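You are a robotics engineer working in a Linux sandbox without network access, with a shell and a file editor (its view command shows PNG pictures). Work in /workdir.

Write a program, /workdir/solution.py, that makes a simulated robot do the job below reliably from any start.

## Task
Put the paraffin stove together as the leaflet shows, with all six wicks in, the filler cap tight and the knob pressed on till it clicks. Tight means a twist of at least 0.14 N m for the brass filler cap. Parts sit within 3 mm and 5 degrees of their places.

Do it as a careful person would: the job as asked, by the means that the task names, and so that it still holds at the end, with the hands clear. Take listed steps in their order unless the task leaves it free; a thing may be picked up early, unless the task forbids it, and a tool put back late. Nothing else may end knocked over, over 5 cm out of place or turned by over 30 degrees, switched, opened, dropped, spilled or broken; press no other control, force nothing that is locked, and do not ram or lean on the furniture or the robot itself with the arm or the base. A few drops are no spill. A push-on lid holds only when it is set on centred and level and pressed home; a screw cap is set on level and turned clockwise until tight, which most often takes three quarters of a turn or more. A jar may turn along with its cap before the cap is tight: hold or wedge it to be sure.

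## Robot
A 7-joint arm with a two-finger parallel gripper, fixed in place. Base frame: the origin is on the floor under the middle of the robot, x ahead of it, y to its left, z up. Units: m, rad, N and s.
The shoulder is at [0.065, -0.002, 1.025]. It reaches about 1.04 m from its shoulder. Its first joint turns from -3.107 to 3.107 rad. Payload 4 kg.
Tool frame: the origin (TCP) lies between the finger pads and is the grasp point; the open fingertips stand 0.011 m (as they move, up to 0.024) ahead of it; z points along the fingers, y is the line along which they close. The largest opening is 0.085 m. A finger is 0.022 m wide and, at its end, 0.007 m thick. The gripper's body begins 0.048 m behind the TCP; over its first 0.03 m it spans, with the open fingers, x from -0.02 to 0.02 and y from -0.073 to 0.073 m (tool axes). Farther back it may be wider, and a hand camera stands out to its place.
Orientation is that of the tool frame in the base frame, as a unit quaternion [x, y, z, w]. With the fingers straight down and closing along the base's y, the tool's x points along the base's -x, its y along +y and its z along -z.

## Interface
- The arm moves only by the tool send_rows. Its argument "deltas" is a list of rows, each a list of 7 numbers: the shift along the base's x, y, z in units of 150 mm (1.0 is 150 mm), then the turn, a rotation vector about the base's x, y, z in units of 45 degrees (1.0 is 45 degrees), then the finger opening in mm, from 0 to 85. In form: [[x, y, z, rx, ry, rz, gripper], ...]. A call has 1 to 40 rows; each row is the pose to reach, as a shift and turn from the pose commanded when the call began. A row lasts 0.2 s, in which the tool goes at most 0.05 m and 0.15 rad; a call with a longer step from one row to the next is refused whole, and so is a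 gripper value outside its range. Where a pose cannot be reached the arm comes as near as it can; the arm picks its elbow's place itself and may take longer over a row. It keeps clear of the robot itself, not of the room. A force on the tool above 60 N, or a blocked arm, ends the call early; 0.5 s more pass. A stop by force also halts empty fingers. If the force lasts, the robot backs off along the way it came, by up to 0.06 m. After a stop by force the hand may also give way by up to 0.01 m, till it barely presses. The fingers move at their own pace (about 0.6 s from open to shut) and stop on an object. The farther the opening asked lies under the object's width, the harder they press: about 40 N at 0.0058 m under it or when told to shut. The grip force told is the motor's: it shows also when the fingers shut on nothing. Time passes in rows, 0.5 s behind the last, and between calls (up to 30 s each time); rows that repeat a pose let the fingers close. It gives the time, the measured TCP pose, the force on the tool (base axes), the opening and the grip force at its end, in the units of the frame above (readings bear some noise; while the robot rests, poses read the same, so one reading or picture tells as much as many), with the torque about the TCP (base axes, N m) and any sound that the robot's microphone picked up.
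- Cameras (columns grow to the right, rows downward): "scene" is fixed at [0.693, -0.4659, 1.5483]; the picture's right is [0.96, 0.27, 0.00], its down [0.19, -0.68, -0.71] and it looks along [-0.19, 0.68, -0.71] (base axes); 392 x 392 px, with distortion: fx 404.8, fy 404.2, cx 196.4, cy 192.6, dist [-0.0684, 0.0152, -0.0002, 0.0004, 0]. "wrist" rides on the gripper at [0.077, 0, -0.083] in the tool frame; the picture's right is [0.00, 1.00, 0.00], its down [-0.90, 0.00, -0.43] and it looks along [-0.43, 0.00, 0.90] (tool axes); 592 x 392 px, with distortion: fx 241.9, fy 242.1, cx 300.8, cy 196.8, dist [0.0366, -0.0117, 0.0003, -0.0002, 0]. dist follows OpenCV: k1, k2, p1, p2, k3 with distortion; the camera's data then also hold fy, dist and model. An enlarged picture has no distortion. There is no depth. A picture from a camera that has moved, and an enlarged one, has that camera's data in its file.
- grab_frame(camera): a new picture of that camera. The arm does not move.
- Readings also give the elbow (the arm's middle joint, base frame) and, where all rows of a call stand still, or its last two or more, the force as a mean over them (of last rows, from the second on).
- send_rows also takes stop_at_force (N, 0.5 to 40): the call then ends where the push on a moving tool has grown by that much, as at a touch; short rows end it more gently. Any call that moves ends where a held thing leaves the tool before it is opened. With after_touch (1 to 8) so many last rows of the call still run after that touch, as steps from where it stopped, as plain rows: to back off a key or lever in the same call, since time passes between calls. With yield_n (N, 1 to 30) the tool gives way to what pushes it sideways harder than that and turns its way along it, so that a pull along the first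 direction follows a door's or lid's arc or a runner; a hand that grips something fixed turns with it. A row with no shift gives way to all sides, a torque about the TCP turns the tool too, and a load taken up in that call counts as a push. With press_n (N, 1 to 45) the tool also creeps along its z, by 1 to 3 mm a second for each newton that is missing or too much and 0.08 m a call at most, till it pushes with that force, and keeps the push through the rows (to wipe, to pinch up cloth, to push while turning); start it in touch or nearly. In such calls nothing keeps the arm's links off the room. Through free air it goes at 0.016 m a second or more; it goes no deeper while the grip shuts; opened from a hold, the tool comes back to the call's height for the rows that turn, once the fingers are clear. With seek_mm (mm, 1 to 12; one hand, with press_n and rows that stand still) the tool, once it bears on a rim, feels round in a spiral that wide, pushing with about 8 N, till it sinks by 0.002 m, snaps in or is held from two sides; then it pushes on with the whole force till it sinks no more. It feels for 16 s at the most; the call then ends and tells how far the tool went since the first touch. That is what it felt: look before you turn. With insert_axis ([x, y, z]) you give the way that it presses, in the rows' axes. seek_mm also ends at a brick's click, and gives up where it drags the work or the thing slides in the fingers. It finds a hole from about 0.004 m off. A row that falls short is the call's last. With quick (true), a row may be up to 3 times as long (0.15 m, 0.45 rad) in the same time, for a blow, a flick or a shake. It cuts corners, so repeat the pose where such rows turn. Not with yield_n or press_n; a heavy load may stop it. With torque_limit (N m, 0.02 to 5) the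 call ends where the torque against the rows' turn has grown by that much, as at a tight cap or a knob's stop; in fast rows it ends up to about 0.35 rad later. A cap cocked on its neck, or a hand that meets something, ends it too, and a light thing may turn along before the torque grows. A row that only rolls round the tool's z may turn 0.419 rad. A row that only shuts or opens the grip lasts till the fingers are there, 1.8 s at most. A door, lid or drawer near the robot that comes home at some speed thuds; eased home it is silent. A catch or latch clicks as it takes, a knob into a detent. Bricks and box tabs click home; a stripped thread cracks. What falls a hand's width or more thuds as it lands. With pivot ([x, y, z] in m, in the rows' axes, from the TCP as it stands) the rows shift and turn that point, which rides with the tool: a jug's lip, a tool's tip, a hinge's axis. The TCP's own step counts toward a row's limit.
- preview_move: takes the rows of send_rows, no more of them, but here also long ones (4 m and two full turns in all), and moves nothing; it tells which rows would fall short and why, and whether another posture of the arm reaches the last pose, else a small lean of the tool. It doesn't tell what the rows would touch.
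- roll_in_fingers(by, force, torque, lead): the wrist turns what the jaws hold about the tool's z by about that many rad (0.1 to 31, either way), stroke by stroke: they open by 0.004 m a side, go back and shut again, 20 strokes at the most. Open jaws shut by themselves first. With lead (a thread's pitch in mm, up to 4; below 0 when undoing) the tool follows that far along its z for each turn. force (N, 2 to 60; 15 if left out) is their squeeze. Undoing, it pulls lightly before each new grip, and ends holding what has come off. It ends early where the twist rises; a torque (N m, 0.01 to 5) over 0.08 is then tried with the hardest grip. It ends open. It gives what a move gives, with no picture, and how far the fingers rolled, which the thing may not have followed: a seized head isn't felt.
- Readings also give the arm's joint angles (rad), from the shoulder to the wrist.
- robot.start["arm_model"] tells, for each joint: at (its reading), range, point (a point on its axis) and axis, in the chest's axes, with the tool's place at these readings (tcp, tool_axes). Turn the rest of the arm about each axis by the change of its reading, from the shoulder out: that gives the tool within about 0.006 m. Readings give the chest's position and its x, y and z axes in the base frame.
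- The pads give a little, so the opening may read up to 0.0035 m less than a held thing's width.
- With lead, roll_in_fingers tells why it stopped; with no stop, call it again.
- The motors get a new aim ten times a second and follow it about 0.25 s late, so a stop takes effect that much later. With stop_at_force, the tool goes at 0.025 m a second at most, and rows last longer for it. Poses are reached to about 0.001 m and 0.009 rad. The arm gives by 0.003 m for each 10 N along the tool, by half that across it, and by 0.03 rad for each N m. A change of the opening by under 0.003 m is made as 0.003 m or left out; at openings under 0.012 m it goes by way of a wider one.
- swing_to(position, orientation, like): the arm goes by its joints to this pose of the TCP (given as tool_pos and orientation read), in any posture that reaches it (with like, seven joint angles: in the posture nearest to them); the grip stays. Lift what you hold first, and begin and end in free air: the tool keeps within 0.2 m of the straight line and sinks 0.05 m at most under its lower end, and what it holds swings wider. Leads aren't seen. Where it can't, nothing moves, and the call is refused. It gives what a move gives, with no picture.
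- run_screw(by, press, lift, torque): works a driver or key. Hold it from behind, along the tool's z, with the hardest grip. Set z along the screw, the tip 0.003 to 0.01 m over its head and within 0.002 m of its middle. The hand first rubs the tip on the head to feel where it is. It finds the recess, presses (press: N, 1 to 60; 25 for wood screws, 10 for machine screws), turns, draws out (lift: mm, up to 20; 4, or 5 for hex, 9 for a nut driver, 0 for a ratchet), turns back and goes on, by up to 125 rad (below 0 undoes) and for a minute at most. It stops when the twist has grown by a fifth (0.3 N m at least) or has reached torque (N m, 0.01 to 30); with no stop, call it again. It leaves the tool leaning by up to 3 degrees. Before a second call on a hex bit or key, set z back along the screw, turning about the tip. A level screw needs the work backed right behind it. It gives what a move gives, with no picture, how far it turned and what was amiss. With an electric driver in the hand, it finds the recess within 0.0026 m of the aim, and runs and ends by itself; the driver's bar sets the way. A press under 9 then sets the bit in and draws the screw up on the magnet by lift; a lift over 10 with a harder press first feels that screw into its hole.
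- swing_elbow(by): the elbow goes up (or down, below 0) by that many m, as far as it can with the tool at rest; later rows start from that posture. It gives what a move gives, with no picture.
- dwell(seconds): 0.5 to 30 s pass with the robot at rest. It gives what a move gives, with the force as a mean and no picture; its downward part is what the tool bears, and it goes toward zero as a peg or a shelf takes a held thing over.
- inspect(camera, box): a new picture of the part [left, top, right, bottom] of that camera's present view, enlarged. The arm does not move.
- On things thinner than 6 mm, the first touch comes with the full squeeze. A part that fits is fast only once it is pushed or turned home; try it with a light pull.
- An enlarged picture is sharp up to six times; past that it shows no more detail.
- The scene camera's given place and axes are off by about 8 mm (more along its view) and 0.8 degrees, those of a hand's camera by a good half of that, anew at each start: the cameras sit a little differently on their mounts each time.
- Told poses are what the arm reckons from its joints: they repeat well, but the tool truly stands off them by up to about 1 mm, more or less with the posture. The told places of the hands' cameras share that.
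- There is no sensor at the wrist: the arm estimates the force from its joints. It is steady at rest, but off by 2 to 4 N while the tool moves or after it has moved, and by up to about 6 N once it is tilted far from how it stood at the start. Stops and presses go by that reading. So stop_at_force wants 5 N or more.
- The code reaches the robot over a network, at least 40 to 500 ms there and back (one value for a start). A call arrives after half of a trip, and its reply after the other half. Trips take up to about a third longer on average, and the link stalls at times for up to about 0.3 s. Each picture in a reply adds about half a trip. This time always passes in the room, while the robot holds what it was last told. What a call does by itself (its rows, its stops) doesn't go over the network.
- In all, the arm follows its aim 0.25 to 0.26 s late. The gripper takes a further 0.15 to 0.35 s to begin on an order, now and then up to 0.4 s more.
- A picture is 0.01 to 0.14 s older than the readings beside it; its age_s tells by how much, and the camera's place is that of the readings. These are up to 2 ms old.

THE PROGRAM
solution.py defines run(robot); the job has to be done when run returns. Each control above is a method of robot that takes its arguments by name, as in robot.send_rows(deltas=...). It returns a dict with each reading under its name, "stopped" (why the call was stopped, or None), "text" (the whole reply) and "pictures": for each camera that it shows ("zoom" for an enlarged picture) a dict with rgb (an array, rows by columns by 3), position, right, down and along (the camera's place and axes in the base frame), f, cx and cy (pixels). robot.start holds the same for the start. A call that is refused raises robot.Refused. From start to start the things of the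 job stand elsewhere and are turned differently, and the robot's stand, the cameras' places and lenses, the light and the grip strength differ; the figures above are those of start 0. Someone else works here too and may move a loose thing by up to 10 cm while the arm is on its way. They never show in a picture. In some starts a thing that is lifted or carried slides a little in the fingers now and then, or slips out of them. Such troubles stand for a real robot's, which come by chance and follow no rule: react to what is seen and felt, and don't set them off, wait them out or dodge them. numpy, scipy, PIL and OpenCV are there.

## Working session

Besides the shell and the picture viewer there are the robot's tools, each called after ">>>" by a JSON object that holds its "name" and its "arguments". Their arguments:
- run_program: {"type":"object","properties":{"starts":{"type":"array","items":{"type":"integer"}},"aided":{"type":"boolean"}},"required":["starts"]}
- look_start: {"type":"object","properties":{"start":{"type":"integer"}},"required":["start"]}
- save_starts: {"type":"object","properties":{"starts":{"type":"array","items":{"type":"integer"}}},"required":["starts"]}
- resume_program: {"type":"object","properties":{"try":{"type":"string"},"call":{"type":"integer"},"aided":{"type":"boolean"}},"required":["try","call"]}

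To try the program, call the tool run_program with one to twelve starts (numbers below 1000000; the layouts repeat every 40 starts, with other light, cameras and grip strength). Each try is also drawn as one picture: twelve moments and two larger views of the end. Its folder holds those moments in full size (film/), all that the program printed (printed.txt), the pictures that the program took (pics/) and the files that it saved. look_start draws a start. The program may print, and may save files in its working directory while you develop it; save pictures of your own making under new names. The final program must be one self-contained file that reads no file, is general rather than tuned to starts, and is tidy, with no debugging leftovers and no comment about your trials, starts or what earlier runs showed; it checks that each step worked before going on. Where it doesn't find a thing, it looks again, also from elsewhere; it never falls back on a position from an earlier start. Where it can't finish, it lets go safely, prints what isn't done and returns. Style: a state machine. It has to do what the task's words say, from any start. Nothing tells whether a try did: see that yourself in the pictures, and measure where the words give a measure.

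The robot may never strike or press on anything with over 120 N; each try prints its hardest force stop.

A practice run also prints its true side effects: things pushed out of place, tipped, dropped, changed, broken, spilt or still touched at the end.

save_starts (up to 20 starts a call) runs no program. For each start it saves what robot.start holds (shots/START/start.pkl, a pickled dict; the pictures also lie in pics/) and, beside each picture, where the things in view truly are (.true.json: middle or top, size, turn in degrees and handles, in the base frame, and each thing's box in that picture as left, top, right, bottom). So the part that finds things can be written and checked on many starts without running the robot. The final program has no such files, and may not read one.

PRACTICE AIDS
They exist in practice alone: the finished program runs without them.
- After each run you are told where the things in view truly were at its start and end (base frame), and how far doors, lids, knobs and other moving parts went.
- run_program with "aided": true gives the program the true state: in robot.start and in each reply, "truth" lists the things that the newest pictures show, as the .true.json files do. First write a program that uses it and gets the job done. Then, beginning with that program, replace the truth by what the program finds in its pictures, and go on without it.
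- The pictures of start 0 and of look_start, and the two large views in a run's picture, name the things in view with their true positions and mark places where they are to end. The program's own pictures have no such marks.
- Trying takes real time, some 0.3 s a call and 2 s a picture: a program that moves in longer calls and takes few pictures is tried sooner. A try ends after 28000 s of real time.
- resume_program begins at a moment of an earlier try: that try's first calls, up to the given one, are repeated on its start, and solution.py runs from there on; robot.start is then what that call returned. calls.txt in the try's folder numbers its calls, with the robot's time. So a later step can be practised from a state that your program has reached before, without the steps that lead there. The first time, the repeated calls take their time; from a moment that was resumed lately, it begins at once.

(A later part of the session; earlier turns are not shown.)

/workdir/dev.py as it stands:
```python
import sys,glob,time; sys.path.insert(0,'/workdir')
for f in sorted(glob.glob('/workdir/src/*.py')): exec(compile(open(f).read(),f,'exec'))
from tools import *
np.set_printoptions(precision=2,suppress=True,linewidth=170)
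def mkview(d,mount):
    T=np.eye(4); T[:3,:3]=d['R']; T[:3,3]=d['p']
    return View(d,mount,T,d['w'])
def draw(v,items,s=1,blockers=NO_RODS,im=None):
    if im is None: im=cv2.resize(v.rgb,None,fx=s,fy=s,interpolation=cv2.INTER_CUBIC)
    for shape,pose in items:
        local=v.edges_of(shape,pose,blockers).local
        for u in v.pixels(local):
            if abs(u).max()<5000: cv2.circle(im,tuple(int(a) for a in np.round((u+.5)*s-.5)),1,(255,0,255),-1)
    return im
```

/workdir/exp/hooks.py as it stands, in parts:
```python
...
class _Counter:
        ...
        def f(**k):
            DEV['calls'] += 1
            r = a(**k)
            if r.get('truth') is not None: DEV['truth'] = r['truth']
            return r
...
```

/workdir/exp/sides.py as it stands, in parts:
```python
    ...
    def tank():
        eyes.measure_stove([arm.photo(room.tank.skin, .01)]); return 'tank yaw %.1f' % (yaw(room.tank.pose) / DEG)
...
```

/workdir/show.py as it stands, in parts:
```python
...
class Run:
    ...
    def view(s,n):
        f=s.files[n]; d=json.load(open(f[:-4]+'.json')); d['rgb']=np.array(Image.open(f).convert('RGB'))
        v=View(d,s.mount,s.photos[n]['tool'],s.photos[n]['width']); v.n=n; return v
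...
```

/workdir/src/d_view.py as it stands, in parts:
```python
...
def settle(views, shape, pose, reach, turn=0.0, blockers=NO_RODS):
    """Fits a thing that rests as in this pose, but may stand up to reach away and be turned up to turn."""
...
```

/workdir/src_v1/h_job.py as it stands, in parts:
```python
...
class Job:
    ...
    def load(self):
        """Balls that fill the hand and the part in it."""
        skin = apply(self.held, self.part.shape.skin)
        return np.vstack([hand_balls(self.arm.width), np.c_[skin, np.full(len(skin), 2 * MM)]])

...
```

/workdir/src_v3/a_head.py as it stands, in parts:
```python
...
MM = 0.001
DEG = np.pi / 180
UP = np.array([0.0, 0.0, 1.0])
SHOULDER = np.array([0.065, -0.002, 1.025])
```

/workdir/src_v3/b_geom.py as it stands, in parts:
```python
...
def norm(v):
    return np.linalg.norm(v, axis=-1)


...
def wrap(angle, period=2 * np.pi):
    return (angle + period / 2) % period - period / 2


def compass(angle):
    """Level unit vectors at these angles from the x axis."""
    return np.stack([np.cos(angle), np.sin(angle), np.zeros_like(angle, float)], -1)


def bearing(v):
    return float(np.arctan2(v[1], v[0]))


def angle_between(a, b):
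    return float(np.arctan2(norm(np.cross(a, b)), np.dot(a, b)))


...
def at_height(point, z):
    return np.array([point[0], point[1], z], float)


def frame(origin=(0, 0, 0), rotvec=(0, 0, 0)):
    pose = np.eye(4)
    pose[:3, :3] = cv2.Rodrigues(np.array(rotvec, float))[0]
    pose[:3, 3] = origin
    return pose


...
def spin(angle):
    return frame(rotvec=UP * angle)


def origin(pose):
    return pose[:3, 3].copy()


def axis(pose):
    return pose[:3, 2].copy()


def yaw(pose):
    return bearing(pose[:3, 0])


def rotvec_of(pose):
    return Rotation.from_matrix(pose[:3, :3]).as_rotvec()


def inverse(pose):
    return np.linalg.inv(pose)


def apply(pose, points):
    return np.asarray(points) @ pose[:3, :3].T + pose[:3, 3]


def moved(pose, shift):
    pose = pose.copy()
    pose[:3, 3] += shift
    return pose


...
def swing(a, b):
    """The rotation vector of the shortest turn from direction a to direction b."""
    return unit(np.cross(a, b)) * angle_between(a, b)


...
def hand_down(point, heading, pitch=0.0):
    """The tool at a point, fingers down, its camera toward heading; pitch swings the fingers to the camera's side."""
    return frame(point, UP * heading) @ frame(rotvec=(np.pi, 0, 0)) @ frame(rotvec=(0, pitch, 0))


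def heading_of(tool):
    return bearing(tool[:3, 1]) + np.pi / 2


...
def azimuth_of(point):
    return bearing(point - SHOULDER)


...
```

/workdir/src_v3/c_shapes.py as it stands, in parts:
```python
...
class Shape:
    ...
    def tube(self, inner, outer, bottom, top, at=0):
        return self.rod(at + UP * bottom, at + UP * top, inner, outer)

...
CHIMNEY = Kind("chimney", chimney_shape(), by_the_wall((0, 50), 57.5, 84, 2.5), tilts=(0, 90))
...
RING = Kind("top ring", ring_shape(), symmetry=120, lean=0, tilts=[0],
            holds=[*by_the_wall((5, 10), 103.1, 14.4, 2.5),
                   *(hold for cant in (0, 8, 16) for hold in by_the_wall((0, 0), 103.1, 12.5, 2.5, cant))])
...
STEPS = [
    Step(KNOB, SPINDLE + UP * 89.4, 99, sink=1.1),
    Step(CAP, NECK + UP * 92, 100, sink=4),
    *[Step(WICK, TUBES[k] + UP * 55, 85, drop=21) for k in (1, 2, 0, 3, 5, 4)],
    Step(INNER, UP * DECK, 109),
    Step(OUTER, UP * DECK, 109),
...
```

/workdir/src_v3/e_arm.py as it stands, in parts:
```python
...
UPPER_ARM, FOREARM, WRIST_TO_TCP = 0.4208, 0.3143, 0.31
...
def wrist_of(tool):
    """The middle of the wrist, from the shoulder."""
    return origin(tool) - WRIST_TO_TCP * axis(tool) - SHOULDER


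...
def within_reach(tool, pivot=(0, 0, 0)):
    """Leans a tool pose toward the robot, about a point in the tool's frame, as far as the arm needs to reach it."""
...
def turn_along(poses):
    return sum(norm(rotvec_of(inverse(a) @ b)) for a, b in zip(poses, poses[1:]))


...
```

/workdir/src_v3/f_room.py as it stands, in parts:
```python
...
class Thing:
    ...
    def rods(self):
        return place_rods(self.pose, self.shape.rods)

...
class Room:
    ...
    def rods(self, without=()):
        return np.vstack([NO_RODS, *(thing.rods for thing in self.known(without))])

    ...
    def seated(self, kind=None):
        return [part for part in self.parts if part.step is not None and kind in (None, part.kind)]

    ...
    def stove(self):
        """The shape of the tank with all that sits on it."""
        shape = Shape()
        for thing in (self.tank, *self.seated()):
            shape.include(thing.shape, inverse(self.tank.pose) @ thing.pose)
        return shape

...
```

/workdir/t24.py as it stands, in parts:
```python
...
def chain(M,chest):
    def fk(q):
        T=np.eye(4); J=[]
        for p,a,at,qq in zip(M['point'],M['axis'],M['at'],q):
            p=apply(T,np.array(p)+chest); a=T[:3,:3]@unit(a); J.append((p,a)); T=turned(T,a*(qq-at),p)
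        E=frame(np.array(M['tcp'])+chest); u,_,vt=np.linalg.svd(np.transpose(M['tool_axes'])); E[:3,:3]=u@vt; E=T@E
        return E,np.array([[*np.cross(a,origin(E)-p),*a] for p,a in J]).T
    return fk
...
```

```bash
cd /workdir; cat > t26.py <<'E'
from t24 import *
D=pickle.load(open('runs/022_start0/ik.pkl','rb')); S=D['start']; fk=chain(S['arm_model'],np.array(S['chest position'])); R=np.array(S['arm_model']['range'])
def lean_of(tool): return swing(-UP, axis(tool))
def twist_of(tool): return wrap(heading_of(frame(rotvec=-lean_of(tool)) @ tool) - azimuth_of(origin(tool)))
def blend2(a,b,shares):
    ends=[np.r_[origin(p), apply(spin(-azimuth_of(origin(p))), lean_of(p)), twist_of(p), azimuth_of(origin(p))] for p in (a,b)]
    out=[]
    for s in shares:
        m=ends[0]+(ends[1]-ends[0])*s
        out.append(frame(m[:3],UP*m[7])@frame(rotvec=m[3:6])@hand_down((0,0,0),m[6]))
    return out
def angles(tool):
    wrist=wrist_of(tool); stretch=norm(wrist)
    if not .27<stretch<.72: return None
    side=compass(bearing(wrist)+np.pi/2)
    droop=np.arccos((FOREARM**2+stretch**2-UPPER_ARM**2)/(2*FOREARM*stretch))
    forearm=apply(frame(rotvec=side*droop),wrist/stretch); z=axis(tool)
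    bend=angle_between(forearm,z); down=np.arctan2(z@np.cross(side,forearm),z@forearm); hinge=np.cross(forearm,z)
    roll=np.arctan2(hinge@tool[:3,0],-hinge@tool[:3,1]); tw=twist_of(tool)
    return bend,down,roll,tw
def track(q,poses,fix=False):
    Q=[]
    for p in poses:
        for _ in range(3):
            E,J=fk(q); e=np.r_[origin(p)-origin(E),rotvec_of(p@inverse(E))]
            if fix: J=J*[1,1,0,1,1,1,1]
            q=q+J.T@np.linalg.solve(J@J.T+1e-4*np.eye(6),e)*.8
        Q.append(q)
    return np.array(Q)
q0=np.array([.7,.3,0,1.4,0,1.3,0]); home=fk(q0)[0]
def path(a,b,bl):
    n=int(max(norm(origin(b)-origin(a))/.04,turn_along(bl(a,b,np.linspace(0,1,5)))/.13))+1
    return bl(a,b,np.arange(1,n+1)/n)
if __name__=='__main__':
    rng=np.random.default_rng(0)
    def sample():
        while True:
            az=rng.uniform(0,1.4); t=hand_down(at_height(SHOULDER+compass(az)*rng.uniform(.35,.85),rng.uniform(.76,.95)),az+rng.uniform(-np.pi,np.pi),rng.choice([-55,-35,0,15,35,45,55,55])*DEG)
            A=angles(t)
            if A and A[0]<2 and A[1]>.1 and abs(A[2])<2.8 and abs(A[3])<2.9: return t,A
    rows=[]
    for k in range(400):
        (a,A),(b,B)=sample(),sample()
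        qa=track(q0,path(home,a,blend2)+[a]*3,True)[-1]
        ua,ub=[within_reach(moved(t,UP*(1.03-t[2,3]))) for t in (a,b)]
        r=[]
        for bl in (blend,blend2):
            Q=track(qa,path(a,ua,bl)+path(ua,ub,bl)); r+=[(R[:,1]-abs(Q))[:,[2,4,6]].min(),abs(Q[:,5]).max(),Q[:,5].min(),abs(Q[-1,2])]
        rows.append([*A,*B,*qa[4:],*r])
    rows=np.array(rows); np.save('tmp/ik_rows.npy',rows); print(rows[:8])
    for m in (.1,.2,.3,.4):
      for rl in (2.8,2.4):
        s=(rows[:,1]>m)&(rows[:,5]>m)&(abs(rows[:,[2,6]]).max(1)<rl)
        print(m,rl,s.sum(),*['lim %.2f q6 %.2f neg %.2f q3 %s |'%((rows[s,c]<0).mean(),(rows[s,c+1]>2.04).mean(),(rows[s,c+2]<0).mean(),np.percentile(rows[s,c+3],(50,90,100))) for c in (11,15)])
E
time python t26.py
```

```text
[[ 1.21  1.05  1.86  1.18  1.33  1.32 -1.36 -1.19 -0.85  1.22  1.87  1.24  1.49  0.69  1.13  1.24  1.48  1.21  1.09]
 [ 1.13  0.97 -1.42 -0.89  0.56  0.33 -1.72 -0.68  0.79  1.12 -1.41  1.7   1.32  0.96  0.11  1.7   1.32  0.96  0.11]
 [ 1.24  1.24 -2.74 -2.61  1.35  1.31  2.59  1.86  0.12  1.23 -2.73  0.33  1.87  0.49  0.5   0.33  1.64  1.33  1.06]
 [ 1.71  1.74 -2.45 -1.89  1.29  1.29 -0.54 -0.54  0.68  1.7  -2.44  0.66  1.93  1.3   0.49  0.66  1.93  1.67  0.51]
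 [ 0.96  0.55  1.37  2.28  0.95  0.78  1.07  1.9   1.14  0.95  1.36  1.24  1.4   0.97  0.18  1.24  1.4   0.97  0.17]
 [ 1.18  1.16 -1.86 -1.62  1.12  0.79 -2.73 -1.33  0.28  1.17 -1.86  0.88  1.73  1.24  0.18  0.88  1.73  1.24  0.18]
 [ 1.42  1.42 -2.23 -2.23  1.41  1.4  -0.22 -0.44 -0.    1.43 -2.22  0.84  1.87  1.47  0.63  0.84  1.87  1.53  0.59]
 [ 0.77  0.77  2.39  2.39  1.67  1.69  0.53  1.07 -0.    0.77  2.4   0.65  1.93  0.86  0.51  0.65  1.93  0.86  0.55]]
0.1 2.8 400 lim 0.04 q6 0.20 neg 0.02 q3 [ 0.4   1.1  25.07] | lim 0.00 q6 0.10 neg 0.00 q3 [0.38 0.93 1.41] |
0.1 2.4 243 lim 0.05 q6 0.20 neg 0.01 q3 [ 0.38  1.05 25.07] | lim 0.00 q6 0.07 neg 0.00 q3 [0.33 0.81 1.4 ] |
0.2 2.8 380 lim 0.04 q6 0.21 neg 0.02 q3 [ 0.39  1.01 25.07] | lim 0.00 q6 0.10 neg 0.00 q3 [0.37 0.91 1.41] |
0.2 2.4 228 lim 0.04 q6 0.20 neg 0.01 q3 [ 0.38  0.97 25.07] | lim 0.00 q6 0.08 neg 0.00 q3 [0.33 0.81 1.4 ] |
0.3 2.8 351 lim 0.04 q6 0.22 neg 0.02 q3 [ 0.39  1.01 25.07] | lim 0.00 q6 0.11 neg 0.00 q3 [0.38 0.91 1.41] |
0.3 2.4 213 lim 0.04 q6 0.21 neg 0.01 q3 [ 0.39  0.98 25.07] | lim 0.00 q6 0.08 neg 0.00 q3 [0.33 0.83 1.4 ] |
0.4 2.8 322 lim 0.04 q6 0.23 neg 0.02 q3 [ 0.4   1.09 25.07] | lim 0.00 q6 0.12 neg 0.00 q3 [0.38 0.95 1.41] |
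0.4 2.4 194 lim 0.05 q6 0.22 neg 0.01 q3 [ 0.39  1.07 25.07] | lim 0.00 q6 0.09 neg 0.00 q3 [0.33 0.86 1.4 ] |
real	0m33.333s
user	0m33.376s
sys	0m0.087s
```

```bash
cd /workdir; cat show.py; cat t23.py; grep -n -A40 "choose_part pan" runs/021_start7/printed.txt | cut -c1-170 | head -70
```

```text
"""show.py run [view numbers, suffix - for no overlay]: overlays the logged room"""
from dev import *
class Run:
    def __init__(s,run):
        s.dir=f'/workdir/runs/{run}' if '_' in run else glob.glob(f'/workdir/runs/{run}*')[0]
        s.files=sorted(glob.glob(s.dir+'/pics/*_zoom.png')); s.d=pickle.load(open(s.dir+'/log.pkl','rb')); s.log=s.d['log']; s.photos=s.d['photos']
        s.mount=Mount(); s.mount.offset=[e for e in s.log if 'snap' in e][-1]['snap']['mount']
    def view(s,n):
        f=s.files[n]; d=json.load(open(f[:-4]+'.json')); d['rgb']=np.array(Image.open(f).convert('RGB'))
        v=View(d,s.mount,s.photos[n]['tool'],s.photos[n]['width']); v.n=n; return v
    def entry(s,n): return [e for e in s.log if n in e.get('views',())][-1]
    def room(s,snap):
        r=Room(); r.table=snap['table']; r.clutter=s.d['clutter']; r.free=s.d['free']; r.map_points=s.d['map_points']; T=[r.tank,r.rack,*r.parts]
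        for t,(p,b,st) in zip(T,snap['things']): t.pose=None if p is None else p.copy(); t.base=None if b is None else T[b]; t.step=None if st is None else STEPS[st]
        return r,(None if snap['part'] is None else T[snap['part']])
    def truth(s,n,name):
        T=s.photos[n]['truth'] or []; T=T.get('things',[]) if isinstance(T,dict) else T
        return [t for t in T if name in t['name']]
    def result(s,n):
        e=s.entry(n); room,part=s.room(e['after']); w=e['what']
        if w=='measure_stove': return room.stove(),room.tank.pose,room.rods(without=[room.tank,*room.seated()])
        if w=='measure_held': return part.shape,e['snap']['tool']@(e['result'][0] if isinstance(e['result'],tuple) else e['result']),NO_RODS
        if w=='measure_loose': return part.shape,part.pose,room.rods(without=[part])
        return part.shape,e['result'][2],room.rods(without=[part])
if __name__=='__main__':
    R=Run(sys.argv[1]); ims=[]
    for a in sys.argv[2:]:
        n=int(a.rstrip('-')); v=R.view(n)
        if a.endswith('-'): ims.append(v.rgb.copy())
        else: sh,p,b=R.result(n); ims.append(draw(v,[(sh,p)],blockers=b))
        cv2.putText(ims[-1],a,(5,20),0,.6,(255,255,0),2)
    mosaic(ims,2 if len(ims)<=4 else 3,'/workdir/tmp/show.png',1 if len(ims)<=4 else .8)
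"""replays measure_seated"""
from t13 import *
for run in sys.argv[1:]:
    R=Run(run)
    for e in R.log:
        if e['what']!='measure_seated': continue
        room,part=R.room(e['snap']); FITS.clear(); t0=time.time()
        r=Eyes(FakeArm(R,e),room).measure_seated(part); step=STEPS[e['snap']['done']]
        if r is FITS[1] or FITS[1].merit>1.15*FITS[0].merit+2 or r.score<.3 or part.kind in (RING,PAN): print(run[-6:],e['views'],part.kind.name,*['%.2f/%.0f %s %.1f |'%(m.score,m.merit,(origin(m.pose)-origin(room.seat(step)))*1e3,tilt_of(m.pose)/DEG) for m in FITS],'CAUGHT'*int(r is FITS[1]),room.is_on_seat(r.pose,step),'%.1fs'%(time.time()-t0))
271:>> choose_part pan support t=740 cpu=132 call=387
272->> approach pan support t=740 cpu=132 call=387
273-      grip cost 0.40 (25, 0, np.float64(0.0), 0) rel -21 pitch 25 roll 0 crowd 0.0 (431.5 619.0 0.0) tilt 0.0 dir 0 yaw 39.5
274-      measure_loose v [177] score 0.81 (432.1 618.3 -0.0) tilt 0.0 dir 0 yaw 39.1 | T-e [ 0.9 -1.3 -1. ] tilt 0 yaw 39.0
275-      measure_loose v [178] score 0.79 (432.3 618.3 -0.0) tilt 0.0 dir 0 yaw 39.0 | T-e [ 0.7 -1.3 -1. ] tilt 0 yaw 39.0
276->> take_hold pan support t=746 cpu=133 call=391
277->> carry pan support t=752 cpu=133 call=394
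278-      setting cost 0.16 seat rel 16 pitch 25 roll -0 (582.3 288.6 185.5) tilt 0.0 dir -169 yaw 44.9
279-   !! stopped in row 10: the held thing left the tool; the commanded pose is now the measured one | thud | F [1.2 2.1 0. ] w 0.0 tcp [415.5 475.4 991.3] q [ 0.9  0.5 
280-carry: the part has left the fingers
281->> recover pan support t=759 cpu=135 call=396
282->> search pan support t=765 cpu=135 call=399
283-      measure_stove v [179, 180] scores 0.24 0.28 0.24 0.23 0.22 (582.5 287.3 0.0) tilt 0.0 dir 0 yaw -45.0 | T-e [ 0.8 -1.6 -0.5] tilt 0 yaw -45.0
284-      locate v [181, 182, 183] LOCATE pan support score 0.83 size 546 (414.2 553.8 0.1) tilt 0.0 dir 0 yaw 41.3 | T-e [ 0.8 -0.8 -1. ] tilt 0 yaw 41.0
285->> approach pan support t=790 cpu=150 call=409
286-      grip cost 0.42 (20, 0, np.float64(0.0), 0) rel -17 pitch 20 roll 0 crowd 0.0 (414.2 553.8 0.1) tilt 0.0 dir 0 yaw 41.3
287-      measure_loose v [184] score 0.81 (414.8 553.4 0.0) tilt 0.0 dir 0 yaw 41.9 | T-e [ 0.2 -0.4 -1. ] tilt 0 yaw 41.0
288-      measure_loose v [185] score 0.80 (414.6 553.6 -0.0) tilt 0.0 dir 0 yaw 41.9 | T-e [ 0.4 -0.6 -0.9] tilt 0 yaw 41.0
289->> take_hold pan support t=806 cpu=151 call=413
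290->> carry pan support t=811 cpu=151 call=416
291-      setting cost 0.14 seat rel 17 pitch 20 roll -0 (582.2 287.9 185.5) tilt 0.0 dir 73 yaw 45.0
292-      measure_held v [186] 0.81/111 0.81/111 0.81/110  change [-0.2  0.1  0.2] 0.8deg w 5.9 | T-e [ 0.6 -0.7 -0.9] tilt 0 yaw 43.0
293->> line_up pan support t=824 cpu=153 call=420
294-      measure_held v [187] 0.82/108 0.82/109 0.83/110  change [-0.5  0.7  0.4] 1.5deg w 5.9 | T-e [ 0.1 -0.3 -0.7] tilt 0 yaw 45.0
295-      measure_stove v [188, 189, 190] scores 0.16 0.20 0.17 0.19 0.18 (582.5 287.3 0.0) tilt 0.0 dir 0 yaw -45.0 | T-e [ 0.8 -1.6 -0.5] tilt 0 yaw -45.0
296-line_up: the tank is not where it was
297->> recover pan support t=824 cpu=160 call=424
298->> carry pan support t=834 cpu=160 call=425
299-      setting cost 0.48 seat rel -77 pitch 19 roll 1 (582.2 287.9 185.5) tilt 0.0 dir 127 yaw -45.0
300-      measure_held v [191] 0.80/109 0.76/103 0.80/109  change [-0.3  0.3  0.2] 1.1deg w 5.9 | T-e [ 0.3  0.1 -0.9] tilt 0 yaw 45.0
301->> line_up pan support t=843 cpu=162 call=428
302-      measure_held v [192] 0.72/98 0.72/96 0.72/98  change [-0.8  0.3  0.2] 0.7deg w 5.9 | T-e [ 1.2 -0.5 -0.5] tilt 1 yaw -45.0
303-      measure_stove v [193, 194, 195] scores 0.18 0.18 0.15 0.14 0.13 (582.1 286.9 0.0) tilt 0.0 dir 0 yaw -44.9 | T-e [ 1.2 -1.1 -0.5] tilt 0 yaw -45.0
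304-      measure_held v [196] 0.75/100 0.74/98 0.73/99  change [-0.5  0.3 -0. ] 0.2deg w 5.9 | T-e [ 0.6 -1.  -0.8] tilt 1 yaw -45.0
305-      measure_stove v [197, 198, 199] scores 0.16 0.18 0.15 0.16 0.11 (582.1 286.9 0.0) tilt 0.0 dir 0 yaw -44.9 | T-e [ 1.2 -1.1 -0.5] tilt 0 yaw -45.0
306-line_up: the tank is not where it was
307->> recover pan support t=854 cpu=177 call=437
308->> carry pan support t=865 cpu=177 call=438
309-      setting cost 1.47 seat rel 109 pitch 20 roll -0 (581.7 287.4 185.5) tilt 0.0 dir 28 yaw 135.1
310-      measure_held v [200] 0.72/97 0.73/96 0.73/99  change [-0.4  0.4  0.1] 0.7deg w 5.9 | T-e [ 0.8 -0.6 -1.1] tilt 1 yaw -45.0
311->> line_up pan support t=880 cpu=180 call=442
```

```bash
cd /workdir; python show.py 021_start7 179 188 193 189; cat t13.py | head -30
```

```text
from show import *
TN = {'knob':'red wick knob','filler cap':'brass filler cap','wick':'cotton wick','inner sleeve':'inner burner sleeve','outer sleeve':'outer burner sleeve','chimney':'green chimney','leg':'stove leg','top ring':'black top ring','pan support':'pan support','tank':'stove tank'}
class FakeArm:
    def __init__(s,R,e): s.R,s.e=R,e; s.tool=e['snap']['tool']; s.width=e['snap']['width']; s.k=0; s.opening=e['snap']['opening']
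    def photo(s,*a): s.k+=1; return s.R.view(s.e['views'][min(s.k,len(s.e['views']))-1])
import dev
FITS=[]; _f=dev.fit
def _fit(*a,**k): r=_f(*a,**k); FITS.append(r); return r
dev.fit=_fit
if __name__=='__main__':
  ims=[]
  for run in sys.argv[2:]:
    R=Run(run); print(run); prev=None
    for e in R.log:
        if e['what']=='approach': prev=None
        if e['what']=='measure_held':
            room,part=R.room(e['snap'])
            if not re.search(sys.argv[1],part.kind.name): continue
            n=e['views'][0]; t=R.truth(n,TN[part.kind.name]); tool=e['snap']['tool']; prior=e['args'][0] if prev is None else prev
            FITS.clear(); t0=time.time(); low=(tool@prior)[2,3]-room.table<(STEPS[e['snap']['done']].entry+10)*MM and flat_distance(origin(tool@prior),room.tank.middle)<.1; res=prev=Eyes(FakeArm(R,e),room).measure_held(part,prior,12 if low else 5); sl=part.shape.apart(res,prior)>.004; FITS[1:]=[best_of(FITS[1:])]; dt=time.time()-t0
            if not t: continue
            c=apply(tool@res,part.shape.middle); t=min(t,key=lambda t:norm(t['centre']-c))
            tk=R.truth(n,'stove tank'); off=(np.array(tk[0]['centre'])-room.tank.middle) if tk else 0
            sym=part.kind.symmetry/DEG or 1e-3
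            print(n,part.kind.name,' '.join('%.2f/%.0f'%(m.score,m.merit) for m in FITS),'err(tool)',np.round(((np.array(t['centre'])-off-c)@tool[:3,:3])*1e3,1),'yaw err %.1f'%wrap(t['yaw']-yaw(tool@res)/DEG,sym),'tilt',t['tilt'],'fit %.1f'%(tilt_of(tool@res)/DEG),'w %.1f'%(e['snap']['width']*1e3),'%.1fs'%dt,'SLID'*int(sl),'low'*int(low),('phi %.0f'%(((lambda g:(-bearing(g)+90*DEG)*np.sign(res[1,3])*np.sign(1))(origin(inverse(res)))/DEG)%120) if part.kind is RING else ''),'apart %.1f'%(norm(apply(FITS[0].pose,part.shape.skin)-apply(FITS[1].pose,part.shape.skin)).max()*1e3),'ratio %.2f'%(FITS[1].merit/max(FITS[0].merit,1)))
            if n in (184,188,177,176,168,193): ims.append(draw(R.view(n),[(part.shape,tool@res)]))
  if ims: mosaic(ims[:6],3,'tmp/show.png',.8)
```

View /workdir/tmp/show.png

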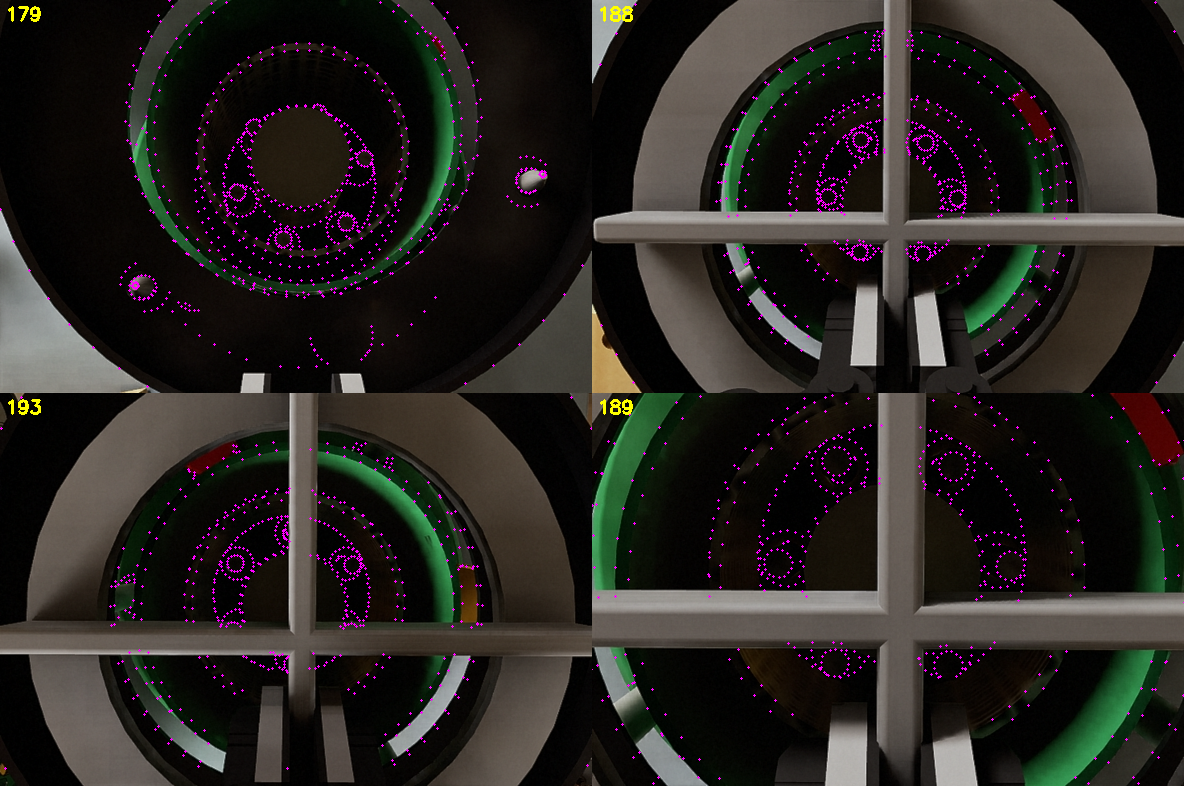

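```bash
cd /workdir; cat > t27.py <<'E'
"""replays the first stage of measure_stove with variants of the stove shape"""
from show import *
def variant(room,k):
    sh=room.stove()
    if k>=1 and room.seated(CHIMNEY):
        lit=lambda P:(norm(P[:,:2])>.0575)|(P[:,2]>.13)
        sh.edges=sh.edges[lit(sh.edges)]; sh.paints=sh.paints[lit(sh.paints)]
    if k>=2 and room.seated(RING): sh.tube(70,95,190,191)
    return sh
for run in sys.argv[1:]:
    R=Run(run)
    for e in R.log:
        if e['what']!='measure_stove' or e['snap']['done']<11: continue
        room,part=R.room(e['snap']); views=[R.view(n) for n in e['views'][:2 if e['args'] else 1]]
        b=room.rods(without=[room.tank,*room.seated()]); out=[]
        for k in (0,1,2):
            sh=variant(room,k); f=settle(views,sh,room.tank.pose,8*MM,6*DEG,b)
            w=max(settle(views,sh,moved(room.tank.pose,d),8*MM,6*DEG,b).score for d in ([.03,0,0],[-.01,-.045,0]))
            out.append('%.2f (wrong %.2f) %s %.1f'%(f.score,w,np.round((origin(f.pose)-origin(room.tank.pose))[:2]*1e3,1),wrap(yaw(f.pose)-yaw(room.tank.pose))/DEG))
        print(run[-6:],e['views'],STEPS[e['snap']['done']].kind.name[:4],' | '.join(out),flush=True)
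E
(python t27.py 021_start7 021_start0 > tmp/a.txt &  python t27.py 021_start4 021_start1 > tmp/b.txt; wait); cat tmp/a.txt tmp/b.txt
```

```text
start7 [139, 140] leg 0.56 (wrong 0.07) [ 0.  -0.2] -0.0 | 0.64 (wrong 0.07) [ 0.  -0.2] -0.0 | 0.64 (wrong 0.07) [ 0.  -0.2] -0.0
start7 [142, 143] leg 0.45 (wrong 0.02) [ 0.4 -0.2] -0.1 | 0.58 (wrong 0.02) [ 0.4 -0.2] -0.1 | 0.58 (wrong 0.02) [ 0.4 -0.2] -0.1
start7 [149, 150] leg 0.31 (wrong 0.05) [-0.4  0.5] 0.2 | 0.66 (wrong 0.07) [-0.4  0.5] 0.2 | 0.66 (wrong 0.07) [-0.4  0.5] 0.2
start7 [152, 153, 154] leg 0.28 (wrong 0.03) [ 0.  -0.6] -0.2 | 0.63 (wrong 0.07) [ 0.  -0.7] -0.2 | 0.63 (wrong 0.07) [ 0.  -0.7] -0.2
start7 [160, 161] leg 0.36 (wrong 0.02) [ 0.  -0.1] -0.2 | 0.68 (wrong 0.07) [ 0.  -0.2] -0.2 | 0.68 (wrong 0.07) [ 0.  -0.2] -0.2
start7 [163, 164] leg 0.33 (wrong 0.03) [0.6 0.6] 0.1 | 0.64 (wrong 0.07) [0.6 0.6] 0.1 | 0.64 (wrong 0.07) [0.6 0.6] 0.1
start7 [171, 172] top  0.44 (wrong 0.06) [0.4 1. ] -0.4 | 0.54 (wrong 0.08) [0.4 0.9] -0.4 | 0.54 (wrong 0.08) [0.4 0.9] -0.4
start7 [174, 175] top  0.43 (wrong 0.05) [ 0.3 -0.4] -0.1 | 0.56 (wrong 0.07) [ 0.3 -0.5] -0.1 | 0.56 (wrong 0.07) [ 0.3 -0.5] -0.1
start7 [179, 180] pan  0.24 (wrong 0.04) [-0.1 -0.7] 0.1 | 0.45 (wrong 0.04) [-0.1 -0.8] 0.1 | 0.45 (wrong 0.04) [-0.1 -0.8] 0.1
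start7 [188, 189, 190] pan  0.16 (wrong 0.03) [0.1 0.1] 0.5 | 0.42 (wrong 0.08) [0.1 0. ] 0.1 | 0.42 (wrong 0.08) [0.1 0. ] 0.1
start7 [193, 194, 195] pan  0.18 (wrong 0.02) [-0.4 -0.4] 0.0 | 0.41 (wrong 0.06) [-0.5 -0.4] -0.1 | 0.41 (wrong 0.06) [-0.5 -0.4] -0.1
start7 [197, 198, 199] pan  0.16 (wrong 0.03) [0.3 0.1] 0.2 | 0.32 (wrong 0.06) [0.2 0.1] 0.1 | 0.32 (wrong 0.06) [0.2 0.1] 0.1
start7 [202, 203, 204] pan  0.28 (wrong 0.03) [0.4 0.7] 0.1 | 0.49 (wrong 0.10) [0.4 0.7] -0.5 | 0.49 (wrong 0.10) [0.4 0.7] -0.5
start7 [207, 208, 209] pan  0.20 (wrong 0.08) [-0.3  0.1] 0.1 | 0.47 (wrong 0.10) [-0.2  0.1] -0.4 | 0.47 (wrong 0.10) [-0.2  0.1] -0.4
start7 [211, 212, 213] pan  0.17 (wrong 0.04) [ 0.3 -0.1] 0.2 | 0.40 (wrong 0.07) [ 0.4 -0.1] -0.2 | 0.40 (wrong 0.07) [ 0.4 -0.1] -0.2
start0 [147, 148] leg 0.52 (wrong 0.07) [-0.4  0. ] 0.0 | 0.61 (wrong 0.09) [-0.4  0.1] -0.0 | 0.61 (wrong 0.09) [-0.4  0.1] -0.0
start0 [150, 151] leg 0.38 (wrong 0.03) [0.2 0.5] -0.0 | 0.51 (wrong 0.03) [0.3 0.5] -0.0 | 0.51 (wrong 0.03) [0.3 0.5] -0.0
start0 [157, 158] leg 0.38 (wrong 0.09) [-0.6 -0.7] 0.1 | 0.64 (wrong 0.09) [-0.6 -0.8] 0.1 | 0.64 (wrong 0.09) [-0.6 -0.8] 0.1
start0 [160, 161] leg 0.33 (wrong 0.10) [ 0.6 -0.2] -0.0 | 0.63 (wrong 0.11) [ 0.6 -0.2] -0.1 | 0.63 (wrong 0.11) [ 0.6 -0.2] -0.1
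start0 [167, 168] leg 0.40 (wrong 0.06) [ 0.8 -0.3] 0.0 | 0.62 (wrong 0.08) [ 0.8 -0.3] -0.0 | 0.62 (wrong 0.08) [ 0.8 -0.3] -0.0
start0 [170, 171] leg 0.36 (wrong 0.04) [-0.1  0.3] 0.1 | 0.58 (wrong 0.09) [-0.1  0.3] -0.1 | 0.58 (wrong 0.09) [-0.1  0.3] -0.1
start0 [175] top  0.39 (wrong 0.10) [-0.1  0.3] -0.1 | 0.57 (wrong 0.09) [-0.2  0.2] -0.1 | 0.57 (wrong 0.09) [-0.2  0.2] -0.1
start0 [184, 185] top  0.39 (wrong 0.04) [-0.2  0.4] 0.5 | 0.50 (wrong 0.09) [-0.2  0.3] 0.6 | 0.50 (wrong 0.09) [-0.2  0.3] 0.6
start0 [187, 188] top  0.35 (wrong 0.06) [0.  0.1] -0.0 | 0.49 (wrong 0.08) [0.1 0.1] 0.1 | 0.49 (wrong 0.08) [0.1 0.1] 0.1
start0 [194, 195, 196] pan  0.27 (wrong 0.07) [ 0.4 -0.2] -0.1 | 0.47 (wrong 0.12) [ 0.4 -0.2] -0.4 | 0.47 (wrong 0.12) [ 0.4 -0.2] -0.4
start0 [198, 199, 200] pan  0.24 (wrong 0.05) [-0.   0.1] 0.1 | 0.44 (wrong 0.11) [-0.1 -0. ] -0.2 | 0.44 (wrong 0.11) [-0.1 -0. ] -0.2
start4 [139, 140] leg 0.51 (wrong 0.06) [-0.4 -0.2] -0.2 | 0.59 (wrong 0.07) [-0.4 -0.2] -0.2 | 0.59 (wrong 0.07) [-0.4 -0.2] -0.2
start4 [142, 143] leg 0.40 (wrong 0.02) [0.6 0.4] 0.1 | 0.49 (wrong 0.05) [0.6 0.4] 0.1 | 0.49 (wrong 0.05) [0.6 0.4] 0.1
start4 [145, 146] leg 0.40 (wrong 0.05) [0.2 0. ] 0.0 | 0.49 (wrong 0.06) [0.2 0. ] 0.0 | 0.49 (wrong 0.06) [0.2 0. ] 0.0
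start4 [152, 153] leg 0.35 (wrong 0.08) [-0.9 -0.5] 0.1 | 0.63 (wrong 0.08) [-0.9 -0.5] 0.1 | 0.63 (wrong 0.08) [-0.9 -0.5] 0.1
start4 [155, 156, 157] leg 0.29 (wrong 0.04) [ 0.9 -0.5] -0.1 | 0.58 (wrong 0.09) [ 0.9 -0.5] -0.1 | 0.58 (wrong 0.09) [ 0.9 -0.5] -0.1
start4 [163, 164] leg 0.37 (wrong 0.06) [ 0.3 -1. ] 0.3 | 0.58 (wrong 0.07) [ 0.2 -0.9] 0.2 | 0.58 (wrong 0.07) [ 0.2 -0.9] 0.2
start4 [166, 167] leg 0.32 (wrong 0.05) [-0.4  1.5] 0.3 | 0.56 (wrong 0.05) [-0.5  1.6] 0.2 | 0.56 (wrong 0.05) [-0.5  1.6] 0.2
start4 [169, 170] leg 0.33 (wrong 0.05) [0.2 0.5] -0.3 | 0.57 (wrong 0.05) [0.1 0.6] -0.2 | 0.57 (wrong 0.05) [0.1 0.6] -0.2
start4 [172, 173] leg 0.33 (wrong 0.05) [0.1 0.2] 0.2 | 0.58 (wrong 0.06) [0.1 0.3] 0.1 | 0.58 (wrong 0.06) [0.1 0.3] 0.1
start4 [179, 180] top  0.42 (wrong 0.07) [-0.1  0.2] -0.1 | 0.50 (wrong 0.07) [-0.1  0.2] -0.1 | 0.50 (wrong 0.07) [-0.1  0.2] -0.1
start4 [182, 183] top  0.45 (wrong 0.07) [ 0.4 -0.1] 0.0 | 0.52 (wrong 0.08) [ 0.4 -0. ] 0.0 | 0.52 (wrong 0.08) [ 0.4 -0. ] 0.0
start4 [189, 190, 191] pan  0.25 (wrong 0.06) [0.1 0.2] -0.5 | 0.48 (wrong 0.11) [0.1 0.1] -0.4 | 0.48 (wrong 0.11) [0.1 0.1] -0.4
start4 [193, 194, 195] pan  0.17 (wrong 0.03) [ 0.1 -0. ] 0.2 | 0.36 (wrong 0.08) [ 0.1 -0. ] 0.1 | 0.36 (wrong 0.08) [ 0.1 -0. ] 0.1
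start1 [148, 149] leg 0.58 (wrong 0.08) [-1.   0.6] -0.2 | 0.67 (wrong 0.10) [-1.   0.6] -0.2 | 0.67 (wrong 0.10) [-1.   0.6] -0.2
start1 [151, 152] leg 0.46 (wrong 0.03) [0.  0.1] 0.1 | 0.57 (wrong 0.05) [0.  0.1] 0.1 | 0.57 (wrong 0.05) [0.  0.1] 0.1
start1 [158, 159] leg 0.37 (wrong 0.08) [ 0.2 -1.6] 0.2 | 0.70 (wrong 0.08) [ 0.2 -1.6] 0.2 | 0.70 (wrong 0.08) [ 0.2 -1.6] 0.2
start1 [161, 162] leg 0.32 (wrong 0.08) [0.4 0. ] -0.1 | 0.65 (wrong 0.08) [0.4 0. ] -0.1 | 0.65 (wrong 0.08) [0.4 0. ] -0.1
start1 [168, 169] leg 0.38 (wrong 0.06) [0.4 0.1] -0.0 | 0.67 (wrong 0.08) [0.4 0.1] -0.0 | 0.67 (wrong 0.08) [0.4 0.1] -0.0
start1 [171, 172] leg 0.35 (wrong 0.07) [-0.5  0.4] 0.1 | 0.62 (wrong 0.08) [-0.4  0.3] 0.2 | 0.62 (wrong 0.08) [-0.4  0.3] 0.2
start1 [179, 180] top  0.41 (wrong 0.06) [-0.5  0.2] -0.3 | 0.47 (wrong 0.08) [-0.5  0.2] -0.4 | 0.47 (wrong 0.08) [-0.5  0.2] -0.4
start1 [182, 183] top  0.48 (wrong 0.07) [-0.1 -0.2] 3.3 | 0.57 (wrong 0.08) [-0.2 -0.2] -0.5 | 0.57 (wrong 0.08) [-0.2 -0.2] -0.5
start1 [189, 190, 191] pan  0.24 (wrong 0.04) [0.6 0.7] -3.2 | 0.46 (wrong 0.11) [0.6 0.7] -1.2 | 0.46 (wrong 0.11) [0.6 0.7] -1.2
start1 [193, 194, 195] pan  0.25 (wrong 0.04) [-0.2 -0.3] 0.1 | 0.42 (wrong 0.11) [-0.2 -0.3] -0.1 | 0.42 (wrong 0.11) [-0.2 -0.3] -0.1
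```

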